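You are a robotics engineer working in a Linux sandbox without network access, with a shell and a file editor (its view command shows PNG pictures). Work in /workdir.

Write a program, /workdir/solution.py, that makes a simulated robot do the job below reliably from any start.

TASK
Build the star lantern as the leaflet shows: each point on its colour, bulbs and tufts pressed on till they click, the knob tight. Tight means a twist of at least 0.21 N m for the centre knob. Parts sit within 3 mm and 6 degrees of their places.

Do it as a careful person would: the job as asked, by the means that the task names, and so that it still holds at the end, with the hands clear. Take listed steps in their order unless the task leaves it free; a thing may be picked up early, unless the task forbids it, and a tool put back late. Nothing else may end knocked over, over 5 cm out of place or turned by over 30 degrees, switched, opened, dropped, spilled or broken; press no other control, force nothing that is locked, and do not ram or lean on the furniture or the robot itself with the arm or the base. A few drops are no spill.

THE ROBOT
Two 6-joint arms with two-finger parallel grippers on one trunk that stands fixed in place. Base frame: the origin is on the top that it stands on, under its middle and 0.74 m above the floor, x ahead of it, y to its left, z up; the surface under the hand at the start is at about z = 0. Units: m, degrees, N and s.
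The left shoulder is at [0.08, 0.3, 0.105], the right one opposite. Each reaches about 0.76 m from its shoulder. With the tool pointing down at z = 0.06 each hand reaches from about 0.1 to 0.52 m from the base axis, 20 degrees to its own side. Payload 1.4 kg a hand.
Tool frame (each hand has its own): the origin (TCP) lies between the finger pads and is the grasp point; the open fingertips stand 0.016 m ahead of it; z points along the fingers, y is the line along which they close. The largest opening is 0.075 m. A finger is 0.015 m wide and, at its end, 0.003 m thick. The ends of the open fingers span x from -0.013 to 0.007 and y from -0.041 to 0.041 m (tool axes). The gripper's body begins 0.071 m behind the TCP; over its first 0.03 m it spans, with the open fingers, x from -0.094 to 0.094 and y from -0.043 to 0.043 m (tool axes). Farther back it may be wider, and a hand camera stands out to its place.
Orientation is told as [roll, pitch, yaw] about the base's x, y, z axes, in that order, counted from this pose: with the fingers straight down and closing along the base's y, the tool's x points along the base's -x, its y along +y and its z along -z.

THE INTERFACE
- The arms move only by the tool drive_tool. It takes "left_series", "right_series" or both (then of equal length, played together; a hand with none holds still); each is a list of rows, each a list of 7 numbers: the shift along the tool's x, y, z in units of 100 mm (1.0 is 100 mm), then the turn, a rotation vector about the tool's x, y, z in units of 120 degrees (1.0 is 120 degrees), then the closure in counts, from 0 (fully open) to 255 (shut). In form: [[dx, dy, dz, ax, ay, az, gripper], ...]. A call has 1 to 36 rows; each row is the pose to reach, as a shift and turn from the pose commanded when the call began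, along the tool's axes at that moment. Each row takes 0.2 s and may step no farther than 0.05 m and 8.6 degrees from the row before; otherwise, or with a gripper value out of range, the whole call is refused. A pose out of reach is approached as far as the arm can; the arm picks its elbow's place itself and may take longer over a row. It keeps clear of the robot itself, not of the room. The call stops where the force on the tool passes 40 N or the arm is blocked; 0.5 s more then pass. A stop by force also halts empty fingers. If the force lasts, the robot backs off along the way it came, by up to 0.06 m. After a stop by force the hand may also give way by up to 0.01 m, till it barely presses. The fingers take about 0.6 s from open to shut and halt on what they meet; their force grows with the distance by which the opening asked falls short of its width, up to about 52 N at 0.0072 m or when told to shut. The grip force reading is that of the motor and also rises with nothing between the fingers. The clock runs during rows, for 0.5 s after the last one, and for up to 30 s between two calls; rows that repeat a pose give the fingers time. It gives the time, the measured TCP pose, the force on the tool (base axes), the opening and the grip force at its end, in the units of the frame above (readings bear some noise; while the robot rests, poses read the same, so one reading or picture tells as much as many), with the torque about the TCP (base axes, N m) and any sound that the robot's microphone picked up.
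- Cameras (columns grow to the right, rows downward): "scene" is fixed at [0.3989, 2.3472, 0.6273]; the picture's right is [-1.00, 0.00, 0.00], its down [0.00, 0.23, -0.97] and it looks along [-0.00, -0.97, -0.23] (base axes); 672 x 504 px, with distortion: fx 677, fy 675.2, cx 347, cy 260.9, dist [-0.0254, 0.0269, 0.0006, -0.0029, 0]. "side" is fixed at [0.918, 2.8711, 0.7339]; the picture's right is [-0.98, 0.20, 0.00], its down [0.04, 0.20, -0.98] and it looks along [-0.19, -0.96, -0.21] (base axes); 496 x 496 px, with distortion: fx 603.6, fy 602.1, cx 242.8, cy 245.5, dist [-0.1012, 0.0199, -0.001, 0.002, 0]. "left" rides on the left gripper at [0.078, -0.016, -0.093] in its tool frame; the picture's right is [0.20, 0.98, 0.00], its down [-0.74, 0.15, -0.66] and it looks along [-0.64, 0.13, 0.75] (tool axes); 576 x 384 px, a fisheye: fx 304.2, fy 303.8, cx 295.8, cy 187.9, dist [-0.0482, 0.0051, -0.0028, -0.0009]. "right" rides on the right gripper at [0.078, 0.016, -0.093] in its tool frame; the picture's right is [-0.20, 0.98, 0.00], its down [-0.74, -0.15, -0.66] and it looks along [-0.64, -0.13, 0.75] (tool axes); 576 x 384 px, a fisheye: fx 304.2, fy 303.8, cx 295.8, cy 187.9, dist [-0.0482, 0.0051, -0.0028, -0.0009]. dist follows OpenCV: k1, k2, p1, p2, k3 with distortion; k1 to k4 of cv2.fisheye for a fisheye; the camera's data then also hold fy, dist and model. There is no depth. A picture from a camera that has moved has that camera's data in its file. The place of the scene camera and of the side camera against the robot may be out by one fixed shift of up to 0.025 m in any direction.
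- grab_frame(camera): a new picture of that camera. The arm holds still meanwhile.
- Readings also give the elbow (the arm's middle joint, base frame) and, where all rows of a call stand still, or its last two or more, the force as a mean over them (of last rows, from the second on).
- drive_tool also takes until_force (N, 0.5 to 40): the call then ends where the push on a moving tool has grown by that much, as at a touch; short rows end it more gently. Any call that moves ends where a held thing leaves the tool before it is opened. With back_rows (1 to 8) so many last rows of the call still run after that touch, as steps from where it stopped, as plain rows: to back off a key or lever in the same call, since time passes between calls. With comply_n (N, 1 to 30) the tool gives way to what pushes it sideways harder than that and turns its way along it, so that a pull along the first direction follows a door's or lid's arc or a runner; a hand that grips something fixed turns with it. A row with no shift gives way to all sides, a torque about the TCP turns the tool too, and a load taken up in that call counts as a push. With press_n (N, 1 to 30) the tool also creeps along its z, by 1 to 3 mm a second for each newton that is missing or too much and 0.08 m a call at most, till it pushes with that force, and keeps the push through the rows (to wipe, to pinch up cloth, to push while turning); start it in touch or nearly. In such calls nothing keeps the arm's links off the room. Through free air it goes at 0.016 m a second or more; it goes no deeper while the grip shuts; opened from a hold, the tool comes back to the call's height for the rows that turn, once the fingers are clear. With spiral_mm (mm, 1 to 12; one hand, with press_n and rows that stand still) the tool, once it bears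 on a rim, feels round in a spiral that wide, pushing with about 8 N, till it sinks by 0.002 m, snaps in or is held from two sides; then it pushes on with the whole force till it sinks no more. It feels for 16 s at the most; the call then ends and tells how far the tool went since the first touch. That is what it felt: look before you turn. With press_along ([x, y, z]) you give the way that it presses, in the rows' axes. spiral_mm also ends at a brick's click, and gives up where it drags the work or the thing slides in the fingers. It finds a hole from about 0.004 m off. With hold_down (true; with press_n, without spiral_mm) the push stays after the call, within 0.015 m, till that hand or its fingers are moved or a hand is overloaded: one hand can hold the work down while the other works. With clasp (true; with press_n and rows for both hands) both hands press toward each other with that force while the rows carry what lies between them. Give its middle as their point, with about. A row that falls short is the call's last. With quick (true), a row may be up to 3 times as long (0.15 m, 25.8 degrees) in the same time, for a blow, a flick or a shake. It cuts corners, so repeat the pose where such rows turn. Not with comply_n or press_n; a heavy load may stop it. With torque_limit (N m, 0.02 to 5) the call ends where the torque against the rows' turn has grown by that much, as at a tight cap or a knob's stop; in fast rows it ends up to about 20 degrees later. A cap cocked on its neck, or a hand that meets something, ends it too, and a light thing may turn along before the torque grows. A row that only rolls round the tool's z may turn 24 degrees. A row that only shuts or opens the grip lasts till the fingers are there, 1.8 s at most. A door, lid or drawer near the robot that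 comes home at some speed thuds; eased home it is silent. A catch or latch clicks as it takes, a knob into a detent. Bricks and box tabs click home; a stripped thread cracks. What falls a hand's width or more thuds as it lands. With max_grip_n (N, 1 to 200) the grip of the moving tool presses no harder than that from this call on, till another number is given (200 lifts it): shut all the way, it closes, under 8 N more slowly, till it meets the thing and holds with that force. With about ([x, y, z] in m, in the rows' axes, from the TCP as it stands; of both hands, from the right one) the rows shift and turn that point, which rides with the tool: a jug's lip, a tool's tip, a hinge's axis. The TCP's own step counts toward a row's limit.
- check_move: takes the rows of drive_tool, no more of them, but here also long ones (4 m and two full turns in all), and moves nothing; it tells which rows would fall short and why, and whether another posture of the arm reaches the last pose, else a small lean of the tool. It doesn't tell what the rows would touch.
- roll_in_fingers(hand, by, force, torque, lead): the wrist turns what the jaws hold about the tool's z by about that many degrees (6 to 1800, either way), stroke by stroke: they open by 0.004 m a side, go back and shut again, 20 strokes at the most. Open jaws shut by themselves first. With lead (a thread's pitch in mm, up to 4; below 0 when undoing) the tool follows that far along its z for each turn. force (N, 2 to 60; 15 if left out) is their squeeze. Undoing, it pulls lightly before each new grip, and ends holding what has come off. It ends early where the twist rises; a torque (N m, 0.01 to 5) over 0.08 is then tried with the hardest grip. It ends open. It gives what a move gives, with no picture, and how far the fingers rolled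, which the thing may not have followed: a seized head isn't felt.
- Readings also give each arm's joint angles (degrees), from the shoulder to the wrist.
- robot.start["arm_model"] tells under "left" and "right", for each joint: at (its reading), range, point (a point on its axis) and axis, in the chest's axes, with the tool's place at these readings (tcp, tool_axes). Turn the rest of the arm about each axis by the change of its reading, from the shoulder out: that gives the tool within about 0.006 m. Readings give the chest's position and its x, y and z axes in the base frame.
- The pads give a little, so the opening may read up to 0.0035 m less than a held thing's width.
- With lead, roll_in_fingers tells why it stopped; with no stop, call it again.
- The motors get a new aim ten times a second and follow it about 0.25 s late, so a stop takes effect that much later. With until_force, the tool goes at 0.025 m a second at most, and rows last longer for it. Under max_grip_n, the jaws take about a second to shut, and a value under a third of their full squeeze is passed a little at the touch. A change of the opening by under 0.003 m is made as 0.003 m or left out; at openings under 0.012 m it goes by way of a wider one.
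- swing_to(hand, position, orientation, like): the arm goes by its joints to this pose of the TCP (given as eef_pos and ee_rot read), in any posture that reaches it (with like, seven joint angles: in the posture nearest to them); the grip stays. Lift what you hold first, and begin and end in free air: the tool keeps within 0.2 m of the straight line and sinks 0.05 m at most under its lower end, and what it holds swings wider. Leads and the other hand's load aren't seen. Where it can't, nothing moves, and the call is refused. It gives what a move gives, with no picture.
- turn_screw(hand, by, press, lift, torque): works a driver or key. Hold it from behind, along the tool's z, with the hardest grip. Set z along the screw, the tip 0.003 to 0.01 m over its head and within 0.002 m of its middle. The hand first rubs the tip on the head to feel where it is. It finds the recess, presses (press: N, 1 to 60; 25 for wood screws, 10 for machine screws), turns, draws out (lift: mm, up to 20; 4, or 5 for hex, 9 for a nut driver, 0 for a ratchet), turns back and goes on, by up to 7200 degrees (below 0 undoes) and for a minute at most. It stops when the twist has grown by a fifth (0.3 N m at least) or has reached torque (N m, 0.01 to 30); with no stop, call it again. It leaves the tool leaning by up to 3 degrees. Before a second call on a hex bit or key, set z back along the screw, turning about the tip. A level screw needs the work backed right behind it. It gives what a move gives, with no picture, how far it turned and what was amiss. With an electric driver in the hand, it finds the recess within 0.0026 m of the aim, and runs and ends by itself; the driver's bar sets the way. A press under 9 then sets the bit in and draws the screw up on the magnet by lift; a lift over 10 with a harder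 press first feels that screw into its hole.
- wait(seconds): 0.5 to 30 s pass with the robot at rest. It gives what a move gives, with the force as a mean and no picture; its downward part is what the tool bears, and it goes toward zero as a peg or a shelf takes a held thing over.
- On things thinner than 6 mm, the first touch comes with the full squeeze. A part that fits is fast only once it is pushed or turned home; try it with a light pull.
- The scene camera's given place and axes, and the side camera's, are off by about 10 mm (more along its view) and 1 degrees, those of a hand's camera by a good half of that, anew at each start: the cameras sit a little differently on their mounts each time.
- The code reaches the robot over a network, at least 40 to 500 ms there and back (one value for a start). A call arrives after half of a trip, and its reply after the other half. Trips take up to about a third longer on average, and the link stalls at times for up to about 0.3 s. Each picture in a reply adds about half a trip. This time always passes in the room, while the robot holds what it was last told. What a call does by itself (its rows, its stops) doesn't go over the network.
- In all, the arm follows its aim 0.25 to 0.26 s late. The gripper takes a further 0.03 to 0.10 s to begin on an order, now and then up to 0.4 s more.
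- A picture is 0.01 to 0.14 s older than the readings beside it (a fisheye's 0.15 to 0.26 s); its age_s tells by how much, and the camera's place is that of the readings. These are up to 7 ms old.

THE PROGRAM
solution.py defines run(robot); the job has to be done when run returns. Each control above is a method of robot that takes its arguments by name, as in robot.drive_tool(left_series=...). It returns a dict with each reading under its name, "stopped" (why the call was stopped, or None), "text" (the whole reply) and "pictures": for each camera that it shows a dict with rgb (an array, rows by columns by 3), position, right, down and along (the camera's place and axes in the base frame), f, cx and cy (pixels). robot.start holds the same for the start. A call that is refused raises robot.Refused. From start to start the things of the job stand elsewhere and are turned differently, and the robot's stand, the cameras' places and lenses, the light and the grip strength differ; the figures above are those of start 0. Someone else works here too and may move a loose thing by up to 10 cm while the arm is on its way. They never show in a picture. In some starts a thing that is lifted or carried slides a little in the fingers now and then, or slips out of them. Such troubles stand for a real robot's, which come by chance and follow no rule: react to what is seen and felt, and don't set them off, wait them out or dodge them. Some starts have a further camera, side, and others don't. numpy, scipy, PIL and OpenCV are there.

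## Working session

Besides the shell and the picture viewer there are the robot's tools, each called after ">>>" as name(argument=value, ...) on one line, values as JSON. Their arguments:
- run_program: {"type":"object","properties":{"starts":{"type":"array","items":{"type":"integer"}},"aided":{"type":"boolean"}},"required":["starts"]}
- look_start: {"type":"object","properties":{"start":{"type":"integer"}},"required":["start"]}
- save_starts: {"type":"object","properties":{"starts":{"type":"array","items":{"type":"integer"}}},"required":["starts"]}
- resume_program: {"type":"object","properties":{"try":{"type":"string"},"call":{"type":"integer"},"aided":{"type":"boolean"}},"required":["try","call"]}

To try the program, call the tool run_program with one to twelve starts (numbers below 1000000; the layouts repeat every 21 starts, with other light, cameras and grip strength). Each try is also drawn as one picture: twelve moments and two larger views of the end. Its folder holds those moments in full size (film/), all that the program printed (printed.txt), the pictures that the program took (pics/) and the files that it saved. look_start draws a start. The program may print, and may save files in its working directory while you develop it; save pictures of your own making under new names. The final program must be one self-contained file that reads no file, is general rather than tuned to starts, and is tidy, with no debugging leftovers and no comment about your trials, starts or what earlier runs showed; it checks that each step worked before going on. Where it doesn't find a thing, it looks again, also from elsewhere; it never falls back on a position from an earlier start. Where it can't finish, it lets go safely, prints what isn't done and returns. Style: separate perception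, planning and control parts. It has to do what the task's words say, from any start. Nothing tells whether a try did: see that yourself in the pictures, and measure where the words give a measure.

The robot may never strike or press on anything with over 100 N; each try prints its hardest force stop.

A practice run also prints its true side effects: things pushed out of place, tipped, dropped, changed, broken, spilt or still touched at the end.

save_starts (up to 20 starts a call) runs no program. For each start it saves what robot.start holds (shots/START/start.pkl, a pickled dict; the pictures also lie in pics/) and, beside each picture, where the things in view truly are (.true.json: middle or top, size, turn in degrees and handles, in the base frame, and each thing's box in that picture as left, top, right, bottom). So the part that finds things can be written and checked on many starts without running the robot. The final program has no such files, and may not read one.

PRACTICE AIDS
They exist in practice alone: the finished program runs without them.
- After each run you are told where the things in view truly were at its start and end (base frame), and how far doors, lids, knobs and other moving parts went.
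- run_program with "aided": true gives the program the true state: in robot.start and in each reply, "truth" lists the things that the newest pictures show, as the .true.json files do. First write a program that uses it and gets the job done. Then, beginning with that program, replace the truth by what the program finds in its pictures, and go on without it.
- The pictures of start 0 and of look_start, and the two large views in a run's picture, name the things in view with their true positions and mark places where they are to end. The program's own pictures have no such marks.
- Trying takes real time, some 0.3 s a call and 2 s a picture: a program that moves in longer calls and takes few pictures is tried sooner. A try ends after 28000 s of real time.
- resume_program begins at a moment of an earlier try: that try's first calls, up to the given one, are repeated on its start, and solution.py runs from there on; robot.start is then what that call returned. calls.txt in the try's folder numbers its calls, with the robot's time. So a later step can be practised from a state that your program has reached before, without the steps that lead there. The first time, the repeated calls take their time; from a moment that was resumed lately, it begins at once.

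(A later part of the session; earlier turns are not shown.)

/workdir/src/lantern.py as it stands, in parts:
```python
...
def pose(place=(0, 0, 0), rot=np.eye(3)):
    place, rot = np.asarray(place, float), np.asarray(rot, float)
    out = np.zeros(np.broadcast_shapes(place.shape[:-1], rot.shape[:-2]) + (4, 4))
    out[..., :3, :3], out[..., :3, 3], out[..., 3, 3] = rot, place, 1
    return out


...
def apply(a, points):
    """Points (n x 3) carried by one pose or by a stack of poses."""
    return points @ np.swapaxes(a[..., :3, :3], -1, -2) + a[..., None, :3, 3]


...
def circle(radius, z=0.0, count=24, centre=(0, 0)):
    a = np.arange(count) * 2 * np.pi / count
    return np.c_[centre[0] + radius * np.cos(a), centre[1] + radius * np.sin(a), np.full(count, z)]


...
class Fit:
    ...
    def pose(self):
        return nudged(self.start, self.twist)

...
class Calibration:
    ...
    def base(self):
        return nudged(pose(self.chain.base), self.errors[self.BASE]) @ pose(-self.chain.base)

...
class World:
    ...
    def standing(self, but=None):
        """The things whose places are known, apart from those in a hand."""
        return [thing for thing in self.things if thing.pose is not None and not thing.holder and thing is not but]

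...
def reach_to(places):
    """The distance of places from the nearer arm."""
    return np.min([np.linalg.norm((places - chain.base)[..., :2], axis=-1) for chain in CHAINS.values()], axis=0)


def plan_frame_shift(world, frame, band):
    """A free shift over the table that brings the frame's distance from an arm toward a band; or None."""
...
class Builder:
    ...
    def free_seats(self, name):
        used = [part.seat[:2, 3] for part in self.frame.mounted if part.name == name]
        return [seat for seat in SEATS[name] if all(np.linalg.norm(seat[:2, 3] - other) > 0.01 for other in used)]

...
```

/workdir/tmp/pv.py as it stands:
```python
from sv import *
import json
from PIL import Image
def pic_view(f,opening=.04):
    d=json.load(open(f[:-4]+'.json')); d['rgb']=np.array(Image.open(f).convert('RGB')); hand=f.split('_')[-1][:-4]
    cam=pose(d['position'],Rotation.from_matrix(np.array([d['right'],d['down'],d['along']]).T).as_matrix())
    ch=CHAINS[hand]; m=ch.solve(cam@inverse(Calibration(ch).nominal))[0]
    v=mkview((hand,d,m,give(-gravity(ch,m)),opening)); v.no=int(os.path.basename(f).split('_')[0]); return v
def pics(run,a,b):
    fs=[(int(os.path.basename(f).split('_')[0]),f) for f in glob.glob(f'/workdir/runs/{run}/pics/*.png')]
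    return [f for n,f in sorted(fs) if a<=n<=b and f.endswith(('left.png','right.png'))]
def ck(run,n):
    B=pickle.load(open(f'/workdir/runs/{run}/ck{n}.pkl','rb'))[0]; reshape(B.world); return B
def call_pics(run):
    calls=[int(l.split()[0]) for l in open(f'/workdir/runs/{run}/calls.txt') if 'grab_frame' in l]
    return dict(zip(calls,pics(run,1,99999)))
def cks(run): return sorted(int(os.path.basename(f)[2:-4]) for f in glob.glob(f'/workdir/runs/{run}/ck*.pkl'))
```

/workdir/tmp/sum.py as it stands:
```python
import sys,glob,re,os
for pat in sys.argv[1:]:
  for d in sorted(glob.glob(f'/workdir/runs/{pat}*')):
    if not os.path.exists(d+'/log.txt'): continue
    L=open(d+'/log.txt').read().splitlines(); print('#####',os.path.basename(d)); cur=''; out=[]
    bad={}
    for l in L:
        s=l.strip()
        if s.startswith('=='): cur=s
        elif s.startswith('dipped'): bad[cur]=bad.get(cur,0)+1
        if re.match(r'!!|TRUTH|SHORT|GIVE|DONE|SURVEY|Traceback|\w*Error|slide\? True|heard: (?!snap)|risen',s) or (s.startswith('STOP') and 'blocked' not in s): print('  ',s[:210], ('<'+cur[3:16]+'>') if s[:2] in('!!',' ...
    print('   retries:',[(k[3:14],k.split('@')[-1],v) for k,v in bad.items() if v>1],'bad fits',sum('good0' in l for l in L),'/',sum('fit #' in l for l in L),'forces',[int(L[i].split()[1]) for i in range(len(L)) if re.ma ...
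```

>>> run_program(starts=[114,121,105,107,108,109,110,115,116,123,111,112], aided=true)

```text
start 114: the program ran to its end; ended at 3309 s after 1594 calls; force stops 0; side effects: none; picture: runs/045_start114/film.png
truly, at the start (base frame, m): star frame middle [0.536, -0.028, 0.039], turned 177.0 degrees; red star point middle [0.791, 0.003, 0.032], turned 4.0 degrees; yellow star point middle [0.321, -0.068, 0.032], turned -93.0 degrees; green star point middle [0.789, -0.109, 0.032], turned 4.0 degrees; blue star point middle [0.781, 0.17, 0.032], turned -15.0 degrees; white star point middle [0.203, -0.065, 0.032], turned -81.0 degrees; centre rosette middle [0.078, -0.133, 0.009], turned 175.0 degrees; lantern bulb middle [0.328, 0.162, 0.022], turned 166.0 degrees; lantern bulb middle [0.287, 0.173, 0.022], turned 166.0 degrees; lantern bulb middle [0.246, 0.183, 0.022], turned 166.0 degrees; lantern bulb middle [0.206, 0.194, 0.022], turned 166.0 degrees; lantern bulb middle [0.165, 0.204, 0.022], turned 166.0 degrees; tinsel tuft middle [0.336, 0.053, 0.014], turned 164.0 degrees; tinsel tuft middle [0.285, 0.086, 0.014], turned 161.0 degrees; tinsel tuft middle [0.233, 0.048, 0.014], turned -172.0 degrees; tinsel tuft middle [0.121, -0.022, 0.014], turned -179.0 degrees
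truly, at the end (base frame, m): star frame middle [0.518, 0.07, 0.039], turned 157.0 degrees; red star point middle [0.487, -0.002, 0.038], turned -113.0 degrees; yellow star point middle [0.437, 0.083, 0.038], turned 175.0 degrees; green star point middle [0.501, 0.159, 0.038], turned 103.0 degrees; blue star point middle [0.593, 0.12, 0.038], turned 31.0 degrees; white star point middle [0.586, 0.021, 0.038], turned -40.0 degrees; centre rosette middle [0.52, 0.076, 0.062], turned -88.0 degrees; tinsel tuft middle [0.552, -0.055, 0.025], turned 160.0 degrees; tinsel tuft middle [0.572, 0.201, 0.025], turned -147.0 degrees; tinsel tuft middle [0.418, 0.164, 0.025], turned -152.0 degrees; tinsel tuft middle [0.349, 0.009, 0.014], turned -119.0 degrees; tinsel tuft middle [0.405, 0.006, 0.025], turned -123.0 degrees; centre knob middle [0.52, 0.076, 0.081], turned 78.0 degrees; bulb block middle [0.249, 0.182, 0.008], turned 166.0 degrees; lantern leaflet middle [0.55, -0.314, 0.133], turned -180.0 degrees

start 121: the program ran to its end; ended at 1996 s after 1095 calls; force stops 0; side effects: none; picture: runs/045_start121/film.png
truly, at the start (base frame, m): star frame middle [0.482, -0.041, 0.039], turned 179.0 degrees; red star point middle [0.789, -0.043, 0.032], turned 5.0 degrees; yellow star point middle [0.265, -0.116, 0.032], turned -98.0 degrees; green star point middle [0.761, -0.168, 0.032], turned -3.0 degrees; blue star point middle [0.757, 0.083, 0.032], turned -2.0 degrees; white star point middle [0.146, -0.122, 0.032], turned -91.0 degrees; centre rosette middle [0.038, -0.117, 0.009], turned 169.0 degrees; lantern bulb middle [0.357, 0.162, 0.022], turned 163.0 degrees; lantern bulb middle [0.317, 0.175, 0.022], turned 163.0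 degrees; lantern bulb middle [0.277, 0.187, 0.022], turned 163.0 degrees; lantern bulb middle [0.236, 0.2, 0.022], turned 163.0 degrees; lantern bulb middle [0.196, 0.212, 0.022], turned 163.0 degrees; tinsel tuft middle [0.286, 0.031, 0.014], turned 165.0 degrees; tinsel tuft middle [0.23, 0.052, 0.014], turned -167.0 degrees; tinsel tuft middle [0.222, 0.005, 0.014], turned 171.0 degrees; tinsel tuft middle [0.172, 0.094, 0.014], turned -155.0 degrees
truly, at the end (base frame, m): star frame middle [0.478, -0.06, 0.039], turned 179.0 degrees; red star point middle [0.477, -0.139, 0.038], turned -91.0 degrees; yellow star point middle [0.398, -0.079, 0.038], turned -163.0 degrees; green star point middle [0.429, 0.015, 0.038], turned 125.0 degrees; blue star point middle [0.528, 0.014, 0.038], turned 53.0 degrees; white star point middle [0.558, -0.082, 0.038], turned -19.0 degrees; centre rosette middle [0.478, -0.053, 0.062], turned 168.0 degrees; lantern bulb middle [0.518, -0.001, 0.03], turned 156.0 degrees; lantern bulb middle [0.477, -0.12, 0.03], turned 131.0 degrees; tinsel tuft middle [0.607, -0.013, 0.025], turned 168.0 degrees; tinsel tuft middle [0.556, -0.164, 0.025], turned 152.0 degrees; tinsel tuft middle [0.48, 0.081, 0.025], turned -161.0 degrees; tinsel tuft middle [0.398, -0.162, 0.025], turned 138.0 degrees; tinsel tuft middle [0.35, -0.01, 0.025], turned 80.0 degrees; centre knob middle [0.478, -0.054, 0.081], turned -21.0 degrees; bulb block middle [0.282, 0.186, 0.008], turned 163.0 degrees

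start 105: the program ran to its end; ended at 1646 s after 942 calls; force stops 0; side effects: none; picture: runs/045_start105/film.png
truly, at the start (base frame, m): star frame middle [0.471, 0.162, 0.039], turned -129.0 degrees; red star point middle [0.639, 0.358, 0.032], turned 45.0 degrees; yellow star point middle [0.35, -0.033, 0.032], turned -42.0 degrees; green star point middle [0.718, 0.282, 0.032], turned 49.0 degrees; blue star point middle [0.531, 0.47, 0.032], turned 47.0 degrees; white star point middle [0.303, -0.145, 0.032], turned -48.0 degrees; centre rosette middle [0.194, -0.241, 0.009], turned -152.0 degrees; lantern bulb middle [0.236, 0.254, 0.022], turned -132.0 degrees; lantern bulb middle [0.208, 0.222, 0.022], turned -132.0 degrees; lantern bulb middle [0.18, 0.191, 0.022], turned -132.0 degrees; lantern bulb middle [0.152, 0.16, 0.022], turned -132.0 degrees; lantern bulb middle [0.125, 0.128, 0.022], turned -132.0 degrees; tinsel tuft middle [0.264, 0.083, 0.014], turned -130.0 degrees; tinsel tuft middle [0.208, 0.046, 0.014], turned -111.0 degrees; tinsel tuft middle [0.239, -0.028, 0.014], turned -138.0 degrees; tinsel tuft middle [0.182, -0.13, 0.014], turned -134.0 degrees
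truly, at the end (base frame, m): star frame middle [0.442, 0.161, 0.039], turned -129.0 degrees; red star point middle [0.504, 0.112, 0.038], turned -38.0 degrees; yellow star point middle [0.407, 0.086, 0.038], turned -111.0 degrees; green star point middle [0.353, 0.169, 0.038], turned 177.0 degrees; blue star point middle [0.415, 0.246, 0.038], turned 105.0 degrees; white star point middle [0.508, 0.211, 0.038], turned 33.0 degrees; centre rosette middle [0.436, 0.165, 0.062], turned -101.0 degrees; tinsel tuft middle [0.485, 0.291, 0.025], turned -89.0 degrees; tinsel tuft middle [0.324, 0.091, 0.025], turned -77.0 degrees; tinsel tuft middle [0.572, 0.159, 0.025], turned -108.0 degrees; tinsel tuft middle [0.473, 0.035, 0.025], turned -73.0 degrees; tinsel tuft middle [0.332, 0.249, 0.025], turned -68.0 degrees; centre knob middle [0.437, 0.165, 0.081], turned -132.0 degrees; bulb block middle [0.18, 0.192, 0.008], turned -132.0 degrees

start 107: the program ran to its end; ended at 1830 s after 1032 calls; force stops 0; side effects: none; picture: runs/045_start107/film.png
truly, at the start (base frame, m): star frame middle [0.475, 0.17, 0.039], turned -130.0 degrees; red star point middle [0.644, 0.362, 0.032], turned 40.0 degrees; yellow star point middle [0.36, -0.051, 0.032], turned -39.0 degrees; green star point middle [0.744, 0.295, 0.032], turned 54.0 degrees; blue star point middle [0.546, 0.474, 0.032], turned 44.0 degrees; white star point middle [0.299, -0.149, 0.032], turned -41.0 degrees; centre rosette middle [0.217, -0.249, 0.009], turned -120.0 degrees; lantern bulb middle [0.211, 0.133, 0.022], turned -159.0 degrees; lantern bulb middle [0.172, 0.118, 0.022], turned -159.0 degrees; lantern bulb middle [0.133, 0.103, 0.022], turned -159.0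 degrees; lantern bulb middle [0.094, 0.087, 0.022], turned -159.0 degrees; tinsel tuft middle [0.272, 0.061, 0.014], turned -153.0 degrees; tinsel tuft middle [0.245, 0.004, 0.014], turned -136.0 degrees; tinsel tuft middle [0.193, -0.019, 0.014], turned -122.0 degrees; tinsel tuft middle [0.233, -0.064, 0.014], turned -99.0 degrees; tinsel tuft middle [0.186, -0.11, 0.014], turned -96.0 degrees
truly, at the end (base frame, m): star frame middle [0.431, 0.177, 0.039], turned -129.0 degrees; red star point middle [0.492, 0.127, 0.038], turned -40.0 degrees; yellow star point middle [0.395, 0.101, 0.038], turned -111.0 degrees; green star point middle [0.342, 0.185, 0.038], turned 177.0 degrees; blue star point middle [0.405, 0.262, 0.038], turned 105.0 degrees; white star point middle [0.496, 0.226, 0.038], turned 33.0 degrees; centre rosette middle [0.426, 0.18, 0.062], turned -69.0 degrees; tinsel tuft middle [0.475, 0.306, 0.025], turned -112.0 degrees; tinsel tuft middle [0.561, 0.173, 0.025], turned -124.0 degrees; tinsel tuft middle [0.312, 0.108, 0.025], turned -89.0 degrees; tinsel tuft middle [0.46, 0.05, 0.025], turned -54.0 degrees; tinsel tuft middle [0.322, 0.266, 0.025], turned -14.0 degrees; centre knob middle [0.426, 0.181, 0.081], turned 133.0 degrees; bulb block middle [0.134, 0.101, 0.008], turned -159.0 degrees

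start 108: the program ran to its end; ended at 1653 s after 870 calls; force stops 0; side effects: none; picture: runs/045_start108/film.png
truly, at the start (base frame, m): star frame middle [0.477, 0.171, 0.039], turned -131.0 degrees; red star point middle [0.636, 0.372, 0.032], turned 54.0 degrees; yellow star point middle [0.356, -0.035, 0.032], turned -34.0 degrees; green star point middle [0.773, 0.258, 0.032], turned 47.0 degrees; blue star point middle [0.562, 0.464, 0.032], turned 54.0 degrees; white star point middle [0.279, -0.119, 0.032], turned -42.0 degrees; centre rosette middle [0.2, -0.263, 0.009], turned -104.0 degrees; lantern bulb middle [0.225, 0.082, 0.022], turned -143.0 degrees; lantern bulb middle [0.192, 0.057, 0.022], turned -143.0 degrees; lantern bulb middle [0.158, 0.032, 0.022], turned -143.0 degrees; lantern bulb middle [0.124, 0.007, 0.022], turned -143.0 degrees; lantern bulb middle [0.091, -0.018, 0.022], turned -143.0 degrees; tinsel tuft middle [0.27, 0.244, 0.014], turned -122.0 degrees; tinsel tuft middle [0.265, 0.052, 0.014], turned -143.0 degrees; tinsel tuft middle [0.146, 0.112, 0.014], turned -120.0 degrees; tinsel tuft middle [0.184, -0.035, 0.014], turned -122.0 degrees
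truly, at the end (base frame, m): star frame middle [0.447, 0.169, 0.039], turned -131.0 degrees; red star point middle [0.506, 0.117, 0.038], turned -41.0 degrees; yellow star point middle [0.41, 0.096, 0.038], turned -113.0 degrees; green star point middle [0.358, 0.18, 0.038], turned 175.0 degrees; blue star point middle [0.423, 0.256, 0.038], turned 103.0 degrees; white star point middle [0.514, 0.217, 0.038], turned 31.0 degrees; centre rosette middle [0.442, 0.173, 0.062], turned 21.0 degrees; tinsel tuft middle [0.34, 0.262, 0.025], turned -118.0 degrees; tinsel tuft middle [0.577, 0.162, 0.025], turned -149.0 degrees; tinsel tuft middle [0.326, 0.104, 0.025], turned -119.0 degrees; tinsel tuft middle [0.473, 0.042, 0.025], turned -79.0 degrees; tinsel tuft middle [0.495, 0.298, 0.025], turned -35.0 degrees; centre knob middle [0.442, 0.174, 0.081], turned -178.0 degrees; bulb block middle [0.158, 0.032, 0.008], turned -144.0 degrees

start 109: the program ran to its end; ended at 1577 s after 921 calls; force stops 0; side effects: none; picture: runs/045_start109/film.png
truly, at the start (base frame, m): star frame middle [0.489, 0.174, 0.039], turned -137.0 degrees; red star point middle [0.648, 0.372, 0.032], turned 53.0 degrees; yellow star point middle [0.339, -0.039, 0.032], turned -41.0 degrees; green star point middle [0.755, 0.302, 0.032], turned 54.0 degrees; blue star point middle [0.421, 0.486, 0.032], turned 47.0 degrees; white star point middle [0.294, -0.148, 0.032], turned -43.0 degrees; centre rosette middle [0.185, -0.205, 0.009], turned -138.0 degrees; lantern bulb middle [0.176, 0.214, 0.022], turned -142.0 degrees; lantern bulb middle [0.143, 0.188, 0.022], turned -142.0 degrees; lantern bulb middle [0.109, 0.162, 0.022], turned -142.0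 degrees; lantern bulb middle [0.076, 0.136, 0.022], turned -142.0 degrees; tinsel tuft middle [0.303, 0.095, 0.014], turned -104.0 degrees; tinsel tuft middle [0.192, 0.057, 0.014], turned -141.0 degrees; tinsel tuft middle [0.243, 0.02, 0.014], turned -109.0 degrees; tinsel tuft middle [0.121, 0.057, 0.014], turned -144.0 degrees; tinsel tuft middle [0.111, -0.125, 0.014], turned -131.0 degrees
truly, at the end (base frame, m): star frame middle [0.464, 0.203, 0.039], turned -144.0 degrees; red star point middle [0.51, 0.139, 0.038], turned -54.0 degrees; yellow star point middle [0.41, 0.14, 0.038], turned -126.0 degrees; green star point middle [0.38, 0.235, 0.038], turned 162.0 degrees; blue star point middle [0.461, 0.293, 0.038], turned 90.0 degrees; white star point middle [0.54, 0.233, 0.038], turned 18.0 degrees; centre rosette middle [0.46, 0.208, 0.062], turned -101.0 degrees; lantern bulb middle [0.46, 0.274, 0.03], turned -125.0 degrees; tinsel tuft middle [0.54, 0.317, 0.025], turned -50.0 degrees; tinsel tuft middle [0.332, 0.167, 0.025], turned -123.0 degrees; tinsel tuft middle [0.588, 0.166, 0.025], turned -37.0 degrees; tinsel tuft middle [0.381, 0.318, 0.025], turned -64.0 degrees; tinsel tuft middle [0.46, 0.073, 0.025], turned -56.0 degrees; centre knob middle [0.46, 0.208, 0.081], turned 140.0 degrees; bulb block middle [0.109, 0.163, 0.008], turned -142.0 degrees

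start 110: the program ran to its end; ended at 1423 s after 837 calls; force stops 0; side effects: none; picture: runs/045_start110/film.png
truly, at the start (base frame, m): star frame middle [0.36, 0.282, 0.039], turned -91.0 degrees; red star point middle [0.341, 0.603, 0.032], turned 78.0 degrees; yellow star point middle [0.466, 0.063, 0.032], turned -3.0 degrees; green star point middle [0.456, 0.603, 0.032], turned 98.0 degrees; blue star point middle [0.195, 0.527, 0.032], turned 103.0 degrees; white star point middle [0.518, -0.057, 0.032], turned 2.0 degrees; centre rosette middle [0.397, -0.169, 0.009], turned -98.0 degrees; lantern bulb middle [0.157, 0.079, 0.022], turned -109.0 degrees; lantern bulb middle [0.143, 0.04, 0.022], turned -109.0 degrees; lantern bulb middle [0.129, 0.0, 0.022], turned -109.0 degrees; lantern bulb middle [0.115, -0.04, 0.022], turned -109.0 degrees; tinsel tuft middle [0.264, 0.081, 0.014], turned -95.0 degrees; tinsel tuft middle [0.358, 0.092, 0.014], turned -112.0 degrees; tinsel tuft middle [0.387, -0.046, 0.014], turned -99.0 degrees; tinsel tuft middle [0.269, 0.033, 0.014], turned -87.0 degrees; tinsel tuft middle [0.216, -0.012, 0.014], turned -124.0 degrees
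truly, at the end (base frame, m): star frame middle [0.359, 0.281, 0.039], turned -91.0 degrees; red star point middle [0.438, 0.279, 0.038], turned -1.0 degrees; yellow star point middle [0.377, 0.2, 0.038], turned -73.0 degrees; green star point middle [0.283, 0.233, 0.038], turned -145.0 degrees; blue star point middle [0.285, 0.333, 0.038], turned 142.0 degrees; white star point middle [0.381, 0.361, 0.038], turned 71.0 degrees; centre rosette middle [0.352, 0.281, 0.062], turned -39.0 degrees; lantern bulb middle [0.298, 0.244, 0.03], turned -74.0 degrees; lantern bulb middle [0.418, 0.28, 0.03], turned -35.0 degrees; lantern bulb middle [0.374, 0.344, 0.03], turned -23.0 degrees; lantern bulb middle [0.3, 0.322, 0.03], turned -41.0 degrees; tinsel tuft middle [0.308, 0.154, 0.025], turned -69.0 degrees; tinsel tuft middle [0.46, 0.2, 0.025], turned -77.0 degrees; tinsel tuft middle [0.217, 0.285, 0.025], turned 7.0 degrees; tinsel tuft middle [0.314, 0.411, 0.025], turned -32.0 degrees; centre knob middle [0.352, 0.282, 0.081], turned -146.0 degrees

start 115: the program ran to its end; ended at 1439 s after 837 calls; force stops 0; side effects: none; picture: runs/045_start115/film.png
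truly, at the start (base frame, m): star frame middle [0.292, 0.361, 0.039], turned -85.0 degrees; red star point middle [0.295, 0.608, 0.032], turned 95.0 degrees; yellow star point middle [0.389, 0.116, 0.032], turned -10.0 degrees; green star point middle [0.436, 0.617, 0.032], turned 87.0 degrees; blue star point middle [0.188, 0.663, 0.032], turned 97.0 degrees; white star point middle [0.424, -0.004, 0.032], turned -3.0 degrees; centre rosette middle [0.404, -0.122, 0.009], turned -119.0 degrees; lantern bulb middle [0.082, 0.134, 0.022], turned -75.0 degrees; lantern bulb middle [0.104, 0.053, 0.022], turned -75.0 degrees; tinsel tuft middle [0.23, 0.142, 0.014], turned -64.0 degrees; tinsel tuft middle [0.289, 0.152, 0.014], turned -87.0 degrees; tinsel tuft middle [0.221, 0.083, 0.014], turned -97.0 degrees; tinsel tuft middle [0.238, 0.013, 0.014], turned -100.0 degrees; tinsel tuft middle [0.254, -0.089, 0.014], turned -63.0 degrees; centre knob middle [0.184, 0.017, 0.011], turned -92.0 degrees; lantern leaflet middle [0.603, 0.411, 0.133], turned -92.0 degrees
truly, at the end (base frame, m): star frame middle [0.319, 0.43, 0.039], turned -85.0 degrees; red star point middle [0.396, 0.436, 0.038], turned 5.0 degrees; yellow star point middle [0.344, 0.351, 0.038], turned -67.0 degrees; green star point middle [0.249, 0.375, 0.038], turned -139.0 degrees; blue star point middle [0.239, 0.474, 0.038], turned 149.0 degrees; white star point middle [0.331, 0.512, 0.038], turned 76.0 degrees; centre rosette middle [0.312, 0.429, 0.062], turned -38.0 degrees; lantern bulb middle [0.262, 0.386, 0.03], turned 26.0 degrees; tinsel tuft middle [0.178, 0.418, 0.025], turned -68.0 degrees; tinsel tuft middle [0.26, 0.554, 0.025], turned 16.0 degrees; tinsel tuft middle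 [0.281, 0.298, 0.025], turned -23.0 degrees; tinsel tuft middle [0.427, 0.359, 0.025], turned -5.0 degrees; centre knob middle [0.312, 0.429, 0.081], turned -169.0 degrees; lantern leaflet middle [0.603, 0.411, 0.133], turned -92.0 degrees; bulb block middle [0.104, 0.054, 0.008], turned -75.0 degrees

start 116: the program ran to its end; ended at 1626 s after 958 calls; force stops 0; side effects: none; picture: runs/045_start116/film.png
truly, at the start (base frame, m): star frame middle [0.482, 0.143, 0.039], turned -137.0 degrees; red star point middle [0.658, 0.405, 0.032], turned 41.0 degrees; yellow star point middle [0.391, -0.08, 0.032], turned -46.0 degrees; green star point middle [0.741, 0.308, 0.032], turned 26.0 degrees; blue star point middle [0.39, 0.41, 0.032], turned 63.0 degrees; white star point middle [0.285, -0.145, 0.032], turned -42.0 degrees; centre rosette middle [0.178, -0.211, 0.009], turned -137.0 degrees; lantern bulb middle [0.139, 0.213, 0.022], turned -102.0 degrees; lantern bulb middle [0.13, 0.172, 0.022], turned -102.0 degrees; lantern bulb middle [0.122, 0.13, 0.022], turned -102.0 degrees; tinsel tuft middle [0.312, 0.042, 0.014], turned -137.0 degrees; tinsel tuft middle [0.239, 0.014, 0.014], turned -151.0 degrees; tinsel tuft middle [0.295, -0.039, 0.014], turned -148.0 degrees; tinsel tuft middle [0.175, -0.04, 0.014], turned -165.0 degrees; tinsel tuft middle [0.138, -0.113, 0.014], turned -146.0 degrees; centre knob middle [0.107, -0.035, 0.011], turned -133.0 degrees
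truly, at the end (base frame, m): star frame middle [0.442, 0.193, 0.039], turned -137.0 degrees; red star point middle [0.496, 0.136, 0.038], turned -47.0 degrees; yellow star point middle [0.397, 0.124, 0.038], turned -119.0 degrees; green star point middle [0.354, 0.214, 0.038], turned 169.0 degrees; blue star point middle [0.426, 0.282, 0.038], turned 97.0 degrees; white star point middle [0.513, 0.234, 0.038], turned 25.0 degrees; centre rosette middle [0.437, 0.198, 0.062], turned -79.0 degrees; lantern bulb middle [0.406, 0.14, 0.03], turned -145.0 degrees; lantern bulb middle [0.373, 0.21, 0.03], turned -96.0 degrees; lantern bulb middle [0.429, 0.264, 0.03], turned 10.0 degrees; tinsel tuft middle [0.57, 0.173, 0.025], turned -86.0 degrees; tinsel tuft middle [0.455, 0.064, 0.025], turned -113.0 degrees; tinsel tuft middle [0.502, 0.317, 0.025], turned -86.0 degrees; tinsel tuft middle [0.315, 0.14, 0.025], turned -124.0 degrees; tinsel tuft middle [0.345, 0.296, 0.025], turned -42.0 degrees; centre knob middle [0.437, 0.198, 0.081], turned -163.0 degrees

start 123: the program ran to its end; ended at 1493 s after 936 calls; force stops 0; side effects: none; picture: runs/045_start123/film.png
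truly, at the start (base frame, m): star frame middle [0.474, 0.164, 0.039], turned -135.0 degrees; red star point middle [0.623, 0.349, 0.032], turned 47.0 degrees; yellow star point middle [0.373, -0.058, 0.032], turned -50.0 degrees; green star point middle [0.707, 0.268, 0.032], turned 28.0 degrees; blue star point middle [0.41, 0.441, 0.032], turned 68.0 degrees; white star point middle [0.295, -0.143, 0.032], turned -58.0 degrees; centre rosette middle [0.174, -0.245, 0.009], turned -159.0 degrees; lantern bulb middle [0.216, 0.138, 0.022], turned -135.0 degrees; lantern bulb middle [0.187, 0.109, 0.022], turned -135.0 degrees; lantern bulb middle [0.157, 0.079, 0.022], turned -135.0 degrees; lantern bulb middle [0.127, 0.049, 0.022], turned -135.0 degrees; lantern bulb middle [0.097, 0.02, 0.022], turned -135.0 degrees; tinsel tuft middle [0.312, 0.039, 0.014], turned -154.0 degrees; tinsel tuft middle [0.248, 0.025, 0.014], turned -134.0 degrees; tinsel tuft middle [0.26, 0.08, 0.014], turned -124.0 degrees; tinsel tuft middle [0.145, -0.026, 0.014], turned -156.0 degrees
truly, at the end (base frame, m): star frame middle [0.447, 0.182, 0.039], turned -136.0 degrees; red star point middle [0.501, 0.125, 0.038], turned -46.0 degrees; yellow star point middle [0.402, 0.112, 0.038], turned -119.0 degrees; green star point middle [0.359, 0.203, 0.038], turned 169.0 degrees; blue star point middle [0.431, 0.271, 0.038], turned 97.0 degrees; white star point middle [0.518, 0.223, 0.038], turned 25.0 degrees; centre rosette middle [0.442, 0.187, 0.062], turned -42.0 degrees; tinsel tuft middle [0.575, 0.162, 0.025], turned -103.0 degrees; tinsel tuft middle [0.46, 0.053, 0.025], turned -112.0 degrees; tinsel tuft middle [0.507, 0.306, 0.025], turned -76.0 degrees; tinsel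 tuft middle [0.32, 0.129, 0.025], turned -115.0 degrees; tinsel tuft middle [0.349, 0.285, 0.025], turned -76.0 degrees; centre knob middle [0.442, 0.187, 0.081], turned 176.0 degrees; bulb block middle [0.157, 0.078, 0.008], turned -135.0 degrees

start 111: the program ran to its end; ended at 1590 s after 967 calls; force stops 0; side effects: none; picture: runs/045_start111/film.png
truly, at the start (base frame, m): star frame middle [0.472, 0.172, 0.039], turned -131.0 degrees; red star point middle [0.666, 0.378, 0.032], turned 45.0 degrees; yellow star point middle [0.417, -0.093, 0.032], turned -50.0 degrees; green star point middle [0.75, 0.296, 0.032], turned 25.0 degrees; blue star point middle [0.43, 0.474, 0.032], turned 20.0 degrees; white star point middle [0.247, -0.11, 0.032], turned -45.0 degrees; centre rosette middle [0.194, -0.224, 0.009], turned -128.0 degrees; lantern bulb middle [0.232, 0.107, 0.022], turned -159.0 degrees; lantern bulb middle [0.193, 0.092, 0.022], turned -159.0 degrees; lantern bulb middle [0.153, 0.077, 0.022], turned -159.0 degrees; lantern bulb middle [0.114, 0.062, 0.022], turned -159.0 degrees; lantern bulb middle [0.075, 0.048, 0.022], turned -159.0 degrees; tinsel tuft middle [0.328, 0.013, 0.014], turned -121.0 degrees; tinsel tuft middle [0.302, -0.044, 0.014], turned -124.0 degrees; tinsel tuft middle [0.257, 0.019, 0.014], turned -120.0 degrees; tinsel tuft middle [0.197, -0.012, 0.014], turned -139.0 degrees
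truly, at the end (base frame, m): star frame middle [0.471, 0.172, 0.039], turned -131.0 degrees; red star point middle [0.53, 0.12, 0.038], turned -41.0 degrees; yellow star point middle [0.433, 0.099, 0.038], turned -113.0 degrees; green star point middle [0.381, 0.183, 0.038], turned 175.0 degrees; blue star point middle [0.447, 0.257, 0.038], turned 103.0 degrees; white star point middle [0.538, 0.219, 0.038], turned 31.0 degrees; centre rosette middle [0.466, 0.176, 0.062], turned -64.0 degrees; tinsel tuft middle [0.601, 0.164, 0.025], turned -110.0 degrees; tinsel tuft middle [0.496, 0.045, 0.025], turned -82.0 degrees; tinsel tuft middle [0.519, 0.3, 0.025], turned -54.0 degrees; tinsel tuft middle [0.364, 0.265, 0.025], turned -75.0 degrees; tinsel tuft middle [0.35, 0.107, 0.025], turned -76.0 degrees; centre knob middle [0.466, 0.176, 0.081], turned 157.0 degrees; bulb block middle [0.154, 0.075, 0.008], turned -159.0 degrees

start 112: the program ran to its end; ended at 1581 s after 886 calls; force stops 0; side effects: none; picture: runs/045_start112/film.png
truly, at the start (base frame, m): star frame middle [0.466, 0.185, 0.039], turned -132.0 degrees; red star point middle [0.636, 0.367, 0.032], turned 49.0 degrees; yellow star point middle [0.379, -0.041, 0.032], turned -50.0 degrees; green star point middle [0.734, 0.285, 0.032], turned 50.0 degrees; blue star point middle [0.578, 0.484, 0.032], turned 56.0 degrees; white star point middle [0.304, -0.154, 0.032], turned -42.0 degrees; centre rosette middle [0.185, -0.232, 0.009], turned -120.0 degrees; lantern bulb middle [0.182, 0.159, 0.022], turned -109.0 degrees; lantern bulb middle [0.168, 0.119, 0.022], turned -109.0 degrees; lantern bulb middle [0.154, 0.079, 0.022], turned -109.0 degrees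; lantern bulb middle [0.141, 0.04, 0.022], turned -109.0 degrees; tinsel tuft middle [0.284, 0.055, 0.014], turned -141.0 degrees; tinsel tuft middle [0.24, -0.044, 0.014], turned -126.0 degrees; tinsel tuft middle [0.235, 0.024, 0.014], turned -127.0 degrees; tinsel tuft middle [0.195, -0.084, 0.014], turned -135.0 degrees; tinsel tuft middle [0.131, -0.153, 0.014], turned -173.0 degrees
truly, at the end (base frame, m): star frame middle [0.466, 0.184, 0.039], turned -132.0 degrees; red star point middle [0.525, 0.131, 0.038], turned -42.0 degrees; yellow star point middle [0.428, 0.111, 0.038], turned -114.0 degrees; green star point middle [0.378, 0.196, 0.038], turned 174.0 degrees; blue star point middle [0.444, 0.27, 0.038], turned 102.0 degrees; white star point middle [0.534, 0.23, 0.038], turned 30.0 degrees; centre rosette middle [0.461, 0.188, 0.062], turned -57.0 degrees; tinsel tuft middle [0.345, 0.121, 0.025], turned -126.0 degrees; tinsel tuft middle [0.596, 0.175, 0.025], turned -42.0 degrees; tinsel tuft middle [0.361, 0.278, 0.025], turned -48.0 degrees; tinsel tuft middle [0.516, 0.312, 0.025], turned -53.0 degrees; tinsel tuft middle [0.49, 0.056, 0.025], turned -100.0 degrees; centre knob middle [0.462, 0.188, 0.081], turned 76.0 degrees; bulb block middle [0.154, 0.08, 0.008], turned -109.0 degrees
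```

```bash
cd /workdir; python tmp/sum.py 045 | grep -v "TRUTH\|SURVEY\|risen\|knocked away \[\]" | cut -c1-230
```

```text
##### 045_start105
   DONE 
   retries: [('tuft left c', '828', 2)] bad fits 19 / 750 forces [22, 22, 27, 22, 22, 16, 16, 16, 10, 10] ['checkpoint 941 left 0 cpu 113']
##### 045_start107
   SHORT [-0.12 -0.94  3.62 -1.87  0.79  0.58] 
   DONE 
   retries: [('tuft left c', '834', 5), ('tuft left c', '969', 3)] bad fits 25 / 789 forces [22, 22, 22, 27, 27, 16, 16, 16, 10, 10] ['checkpoint 1031 left 0 cpu 136']
##### 045_start108
   DONE 
   retries: [] bad fits 5 / 658 forces [27, 27, 27, 22, 22, 16, 16, 16, 16, 16] ['checkpoint 869 left 0 cpu 123']
##### 045_start109
   SHORT [ 0.75  3.4  -3.93  0.47 -0.45 -0.97] 
   DONE 
   retries: [('yellow poin', '285', 2)] bad fits 11 / 693 forces [22, 27, 27, 27, 22, 16, 10, 16, 16, 16] ['checkpoint 920 left 0 cpu 129']
##### 045_start110
   !! TROUBLE the tuft is not where it was @788 <tuft left cos>
   DONE 
   retries: [] bad fits 6 / 585 forces [22, 27, 22, 22, 27, 16, 16, 10, 16, 16] ['checkpoint 836 left 0 cpu 128']
##### 045_start111
   SHORT [-0.31  3.1  -4.98  2.98  0.94  0.63] 
   DONE 
   retries: [('tuft left c', '859', 5)] bad fits 22 / 657 forces [22, 27, 22, 22, 27, 16, 16, 16, 10, 10] ['checkpoint 966 left 0 cpu 138']
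##### 045_start112
   DONE 
   retries: [('tuft left c', '774', 2), ('tuft left c', '825', 4)] bad fits 27 / 655 forces [27, 27, 22, 22, 27, 16, 16, 16, 10, 16] ['checkpoint 885 left 0 cpu 121']
##### 045_start114
   slide? True [ 0.41 -4.26  9.95 -3.83 -2.   -2.9 ] <bulb left cos>
   slide? True [-0.15  1.96  0.7   6.54  0.89 -0.22] <bulb left cos>
   !! TROUBLE the white point catches on the way down @426 <white point l>
   !! TROUBLE the white point catches on the way down @441 <white point l>
   SHORT [-0.1   1.65 -3.77 -0.03  1.29  1.36] 
   !! TROUBLE the tuft is not where it was @1067 <tuft left cos>
   !! TROUBLE the tuft is out of reach @1188 <tuft right co>
   !! TROUBLE the tuft is out of reach @1190 <tuft right co>
   !! TROUBLE the tuft is out of reach @1192 <tuft right co>
   GIVE UP the tuft fails again and again ['tuft'] 
   retries: [('green point', '636', 2), ('tuft right ', '1118', 2)] bad fits 59 / 1631 forces [22, 22, 27, 27, 22, 16, 16, 16, 10] ['checkpoint 1188 left 1 cpu 204']
##### 045_start115
   slide? True [ 0.53 -4.59 -0.43  0.29  0.68 -0.42] <rosette left >
   DONE 
   retries: [] bad fits 2 / 635 forces [32, 22, 22, 32, 22, 16, 16, 16, 16, 16] ['checkpoint 836 left 0 cpu 126']
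##### 045_start116
   !! frame moved in survey @14 <>
   SHORT [-0.29 -2.67  3.51 -1.93  1.31  0.92] 
   DONE 
   retries: [('tuft left c', '853', 2), ('tuft left c', '918', 2)] bad fits 16 / 630 forces [27, 16, 22, 22, 22, 16, 16, 16, 10, 16] ['checkpoint 957 left 0 cpu 130']
##### 045_start121
   !! frame moved in survey @10 <>
   SHORT [-1.93  1.29  3.82 -2.87 -0.65 -1.22] 
   slide? True [-1.2   0.42  2.63 -0.24  0.04 -0.82] <blue point le>
   DONE 
   retries: [('tuft left c', '1032', 3)] bad fits 24 / 822 forces [27, 22, 32, 22, 22, 16, 10, 16, 10, 10] ['checkpoint 1094 left 0 cpu 162']
##### 045_start123
   DONE 
   retries: [('tuft left c', '816', 2), ('tuft left c', '878', 2)] bad fits 6 / 684 forces [22, 27, 22, 22, 22, 16, 16, 16, 10, 16] ['checkpoint 935 left 0 cpu 121']
```

```bash
cd /workdir && grep "^ *\(==\|!!\|TRUTH\|find\|set down\|STOP\|checkpoint\|SURVEY\)" runs/045_start114/log.txt | sed -n '10,400p' | cut -c1-140 | awk 'NR<150'
```

```text
   find knob 21 views  True [0.09 0.07 0.06] 2s
   find tuft 21 views  True [0.19 0.19 0.18 0.16 0.13 0.12 0.11] 2s
   find bulb 21 views  True [ 0.19  0.18  0.18  0.13  0.1  -0.77 -0.82] 4s
SURVEY leaflet [ 0.2  -0.03] 6, red  1, whit 1, blue 1, gree 2, yell 0, rose 2, knob 999, tuft 1, tuft 1, tuft 1, tuft 1, tuft 1, bulb 85, b
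checkpoint 44 left 18 cpu 35
  == slide left [ 0.55 -0.02] [-10. 110.   0.] @44
   TRUTH star frame [0.521, 0.07, 0.039] 158.0 tilt 0 [-0.001, 0.078]
   find frame 1 views  True [0.27] 0s
  == bulb left cost 1.60 pitch 15 [0.26 0.18]  @66
checkpoint 97 left 17 cpu 46
  == bulb left cost 1.80 pitch 10 [0.22 0.19]  @97
checkpoint 141 left 16 cpu 50
  == bulb left cost 2.20 pitch 30 [0.3  0.17]  @141
checkpoint 199 left 15 cpu 53
  == bulb right cost 2.30 pitch 35 [0.17 0.2 ]  @200
  STOP stopped in row 3 (right hand): the arm was blocked; the commanded pose is now the measured one 
checkpoint 238 left 14 cpu 57
  == bulb left cost 2.40 pitch 35 [0.34 0.16]  @239
checkpoint 279 left 13 cpu 62
  == yellow point left cost 1.40 pitch 20 [ 0.33 -0.05]  @279
   TRUTH yellow star point [0.44, 0.083, 0.038] 176.0 tilt 0 [0.006, 0.069]
checkpoint 321 left 12 cpu 65
  == draw right [0.78 0.  ] [-105.  -60.    0.] @321
   TRUTH red star point [0.685, -0.055, 0.032] 5.0 tilt 0 [0.0, 0.063]
  == red point right cost 9.50 pitch 55 [ 0.68 -0.06] [ 0.4  -0.08] @331
  set down [-0.7   0.43 -0.62 -0.22  0.58  0.21] 
   TRUTH red star point [0.411, -0.088, 0.032] -23.0 tilt 0 [0.0, 0.063]
  == red point right cost 2.60 pitch 35 [ 0.4  -0.08]  @361
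   TRUTH red star point [0.492, -0.002, 0.038] -112.0 tilt 0 [0.006, 0.069]
checkpoint 393 left 11 cpu 80
  == white point left cost 1.70 pitch 35 [ 0.21 -0.05]  @394
   TRUTH white star point [0.587, 0.019, 0.069] -36.0 tilt 20 [0.015, 0.124]
   TRUTH white star point [0.658, 0.011, 0.164] 48.0 tilt 63 [0.102, 0.225]
   TRUTH white star point [0.579, 0.024, 0.073] -35.0 tilt 25 [0.015, 0.131]
   TRUTH white star point [0.596, 0.01, 0.058] -37.0 tilt 20 [0.004, 0.112]
  !! TROUBLE the white point catches on the way down @426
   TRUTH white star point [0.515, -0.016, 0.196] -11.0 tilt 69 [0.133, 0.258]
   TRUTH white star point [0.576, 0.026, 0.091] -36.0 tilt 24 [0.033, 0.148]
  !! TROUBLE the white point catches on the way down @441
   TRUTH white star point [0.258, -0.046, 0.091] -71.0 tilt 24 [0.033, 0.149]
  set down [  1.59 -12.52   1.33  -0.22   2.19   2.66] 
   TRUTH white star point [0.268, -0.065, 0.032] -72.0 tilt 0 [0.0, 0.063]
  !! knocked away [] @460
   find white point 4 views [array([272., -47.,  -0.,   0.])] True [0.2  0.18 0.13] 4s
   find white point 4 views [array([272., -48.,  -0.,   0.])] True [0.21 0.19 0.14] 7s
  == white point left cost 2.60 pitch 45 [ 0.27 -0.05]  @469
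   TRUTH white star point [0.589, 0.019, 0.04] -39.0 tilt 2 [0.006, 0.074]
checkpoint 527 left 10 cpu 107
  == blue point left cost 9.60 pitch 65 [0.77 0.18] [ 0.36 -0.08] @527
  set down [-0.6   1.64 -0.03  0.53  0.34  0.24] 
   TRUTH blue star point [0.362, -0.092, 0.032] -43.0 tilt 0 [0.0, 0.063]
  == blue point left cost 1.50 pitch 30 [ 0.36 -0.08]  @554
checkpoint 591 left 9 cpu 117
  == draw right [ 0.78 -0.11] [-120.   15.    0.] @591
   TRUTH green star point [0.665, -0.091, 0.032] -1.0 tilt 0 [0.0, 0.063]
  == green point right cost 5.90 pitch 50 [ 0.66 -0.09] [ 0.27 -0.04] @604
  set down [-11.57  11.98   1.03  -0.     1.41  -0.7 ] 
   TRUTH green star point [0.264, -0.011, 0.032] 41.0 tilt 0 [0.0, 0.063]
  == green point left cost 0.40 pitch 20 [ 0.26 -0.02]  @636
   TRUTH green star point [0.502, 0.16, 0.038] 103.0 tilt 0 [0.006, 0.069]
checkpoint 679 left 8 cpu 137
  == rosette left cost 1.30 pitch 25 [ 0.09 -0.13]  @679
checkpoint 703 left 7 cpu 140
  == knob left cost 4.00 pitch 25 [0.09 0.14]  @703
checkpoint 751 left 6 cpu 155
  == tighten left [ 35.  30. 120.] @751
checkpoint 986 left 5 cpu 169
  == tuft left cost 0.70 pitch 10 [0.24 0.05]  @986
checkpoint 1020 left 4 cpu 174
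  == tuft left cost 0.80 pitch 15 [0.16 0.06]  @1020
   TRUTH tinsel tuft [0.245, 0.024, 0.014] 161.0 tilt 0 [0.0, 0.029]
checkpoint 1060 left 3 cpu 179
  == tuft left cost 1.00 pitch 20 [0.29 0.09]  @1060
  !! TROUBLE the tuft is not where it was @1067
  !! knocked away [] @1077
   find tuft 4 views [array([254.,  24.,   0.,   0.])] True [0.19 0.17 0.15] 3s
   find tuft 4 views [array([254.,  23.,   0.,   0.])] True [0.08 0.07 0.07] 5s
  == tuft left cost 1.00 pitch 20 [0.25 0.02]  @1085
checkpoint 1117 left 2 cpu 197
  == tuft right cost 1.50 pitch 30 [0.35 0.05]  @1118
checkpoint 1188 left 1 cpu 204
  !! TROUBLE the tuft is out of reach @1188
  !! TROUBLE the tuft is out of reach @1190
  !! TROUBLE the tuft is out of reach @1192
  == tuft left cost 55.60 pitch 50 [ 0.13 -0.02]  @1195
  set down [ 0.37  0.05 -0.8   0.61  0.31  0.25] 
   TRUTH tinsel tuft [0.347, 0.011, 0.014] -119.0 tilt 0 [0.0, 0.029]
  !! knocked away [] @1223
   find tuft 4 views [array([356.,  11.,   0.,   0.])] True [0.11 0.1  0.1 ] 4s
   find tuft 4 views [array([357.,   9.,  -0.,   0.])] True [0.1  0.09 0.09] 7s
  == tuft left cost 54.30 pitch 50 [0.36 0.01]  @1232
  set down [ 1.64 -0.86 -0.75  0.34  0.14  0.17] 
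  !! knocked away [] @1263
   find tuft 4 views [array([359.,   8.,  -0.,   0.])] True [0.08 0.06 0.06] 4s
   find tuft 4 views [array([359.,   8.,  -0.,   0.])] True [0.09 0.06 0.06] 7s
  == tuft left cost 54.50 pitch 50 [0.36 0.01]  @1272
  set down [-0.34 -1.29  0.19  0.2   0.29  0.13] 
  !! knocked away [] @1300
   find tuft 4 views [array([358.,   6.,  -0.,   0.])] True [0.17 0.15 0.15] 4s
   find tuft 4 views [array([359.,   5.,  -0.,   0.])] True [0.09 0.08 0.05] 7s
  == tuft left cost 54.80 pitch 50 [0.36 0.  ]  @1309
  set down [ 1.89  0.19 -0.72  0.76 -0.26 -0.26] 
  !! knocked away [] @1337
   find tuft 4 views [array([359.,   6.,   0.,   0.])] True [0.12 0.1  0.1 ] 4s
   find tuft 4 views [array([359.,   6.,   0.,   0.])] True [0.1  0.1  0.09] 6s
  == tuft left cost 54.90 pitch 50 [0.36 0.01]  @1346
  set down [-0.96 -1.88 -0.27  0.23  0.13 -0.17] 
  !! knocked away [] @1374
   find tuft 4 views [array([357.,   7.,   0.,   0.])] True [0.19 0.18 0.18] 7s
   find tuft 4 views [array([358.,   6.,  -0.,   0.])] True [0.12 0.11 0.09] 7s
  == tuft left cost 55.00 pitch 50 [0.36 0.01]  @1382
  set down [ 1.49 -0.98 -0.91  0.67 -0.3  -0.31] 
  !! knocked away [] @1410
   find tuft 4 views [array([358.,   8.,   0.,   0.])] True [0.16 0.15 0.14] 2s
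   find tuft 4 views [array([359.,   7.,   0.,   0.])] True [0.08 0.05 0.05] 5s
  == tuft left cost 55.10 pitch 50 [0.36 0.01]  @1418
  set down [ 0.24 -0.59 -0.42  0.36  0.22  0.27] 
  !! knocked away [] @1448
   find tuft 4 views [array([357.,  10.,   0.,   0.])] True [0.14 0.13 0.12] 2s
   find tuft 4 views [array([358.,   9.,   0.,   0.])] True [0.11 0.11 0.11] 7s
  == tuft left cost 55.40 pitch 50 [0.36 0.01]  @1457
  set down [-0.4  -1.57 -0.13  0.34  0.28 -0.06] 
  !! knocked away [] @1485
   find tuft 4 views [array([358.,   6.,   0.,   0.])] True [0.11 0.11 0.1 ] 7s
   find tuft 4 views [array([358.,   6.,  -0.,   0.])] True [0.09 0.08 0.08] 7s
  == tuft left cost 55.60 pitch 50 [0.36 0.01]  @1493
  set down [ 0.8  -0.91 -0.52  0.44  0.35  0.26] 
  !! knocked away [] @1525
   find tuft 4 views [array([358.,   6.,  -0.,   0.])] True [0.13 0.12 0.12] 6s
   find tuft 4 views [array([358.,   6.,   0.,   0.])] True [0.14 0.14 0.14] 7s
  == tuft left cost 55.50 pitch 50 [0.36 0.01]  @1534
  set down [ 0.73 -2.63 -0.19  0.09  0.    0.13] 
  !! knocked away [] @1562
   find tuft 4 views [array([358.,   6.,   0.,   0.])] True [0.18 0.18 0.17] 5s
   find tuft 4 views [array([358.,   6.,  -0.,   0.])] True [0.03 0.02 0.02] 6s
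  == tuft left cost 55.60 pitch 50 [0.36 0.01]  @1571
  set down [ 0.78 -0.61 -0.56  0.45  0.45  0.24] 
```

```bash
cd /workdir/tmp && cat > top.py <<'E'
from pv import *
def top(W,extra=(),s=900):
    im=np.full((int(1.1*s),int(1.1*s),3),255,np.uint8); px=lambda p:np.c_[(.65-p[:,1])*s,(1.0-p[:,0])*s].round().astype(np.int32)
    for t in W.standing():
        for b in t.shape.bodies: cv2.polylines(im,[px(apply(t.pose,b)[ConvexHull(apply(t.pose,b)[:,:2]).vertices])],True,{'red':(0,0,255),'blue':(255,0,0),'green':(0,160,0),'yellow':(0,200,200)}.get(t.colour,(60,60,60)),1)
    for c in CHAINS.values(): cv2.circle(im,tuple(px(c.base[None])[0]),int(.045*s),(0,0,0),2); cv2.circle(im,tuple(px(c.base[None])[0]),int(.42*s),(200,200,200),1)
    for p in extra: cv2.circle(im,tuple(px(np.array([p]))[0]),3,(255,0,255),-1)
    return im
E
cat > t3.py <<'E'
from top import *
B=ck('045_start114',1188); W=B.world; fr=B.frame
print(fr.pose[:3,3],reach_to(fr.pose[:3,3]),B.slides_left,[ (fr.pose@s)[:2,3] for s in B.free_seats('tuft')])
for band in (FAIR_REACH,BEST_REACH): print(plan_frame_shift(W,fr,band))
for n in (44,66,279,527,751,986,1020):
    try: b=ck('045_start114',n)
    except Exception: continue
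    print(n,b.frame.pose[:2,3],reach_to(b.frame.pose[:3,3]),plan_frame_shift(b.world,b.frame,FAIR_REACH),plan_frame_shift(b.world,b.frame,BEST_REACH))
cv2.imwrite('a.png',np.hstack([top(ck('045_start114',44).world,s=600),top(W,s=600)]))
E
python t3.py
```

```text
[ 0.53  0.08 -0.  ] 0.5195065913318864 7 [array([0.66, 0.07])]
None
None
44 [ 0.55 -0.02] 0.561991230311916 [-0.01  0.11  0.  ] [-0.01  0.11  0.  ]
279 [0.54 0.08] 0.5276490696524891 None None
527 [0.53 0.08] 0.5215003934406311 None None
751 [0.53 0.07] 0.5241357757897703 None None
986 [0.53 0.08] 0.5198468617153701 None None
1020 [0.53 0.07] 0.5206636533049903 None None
```

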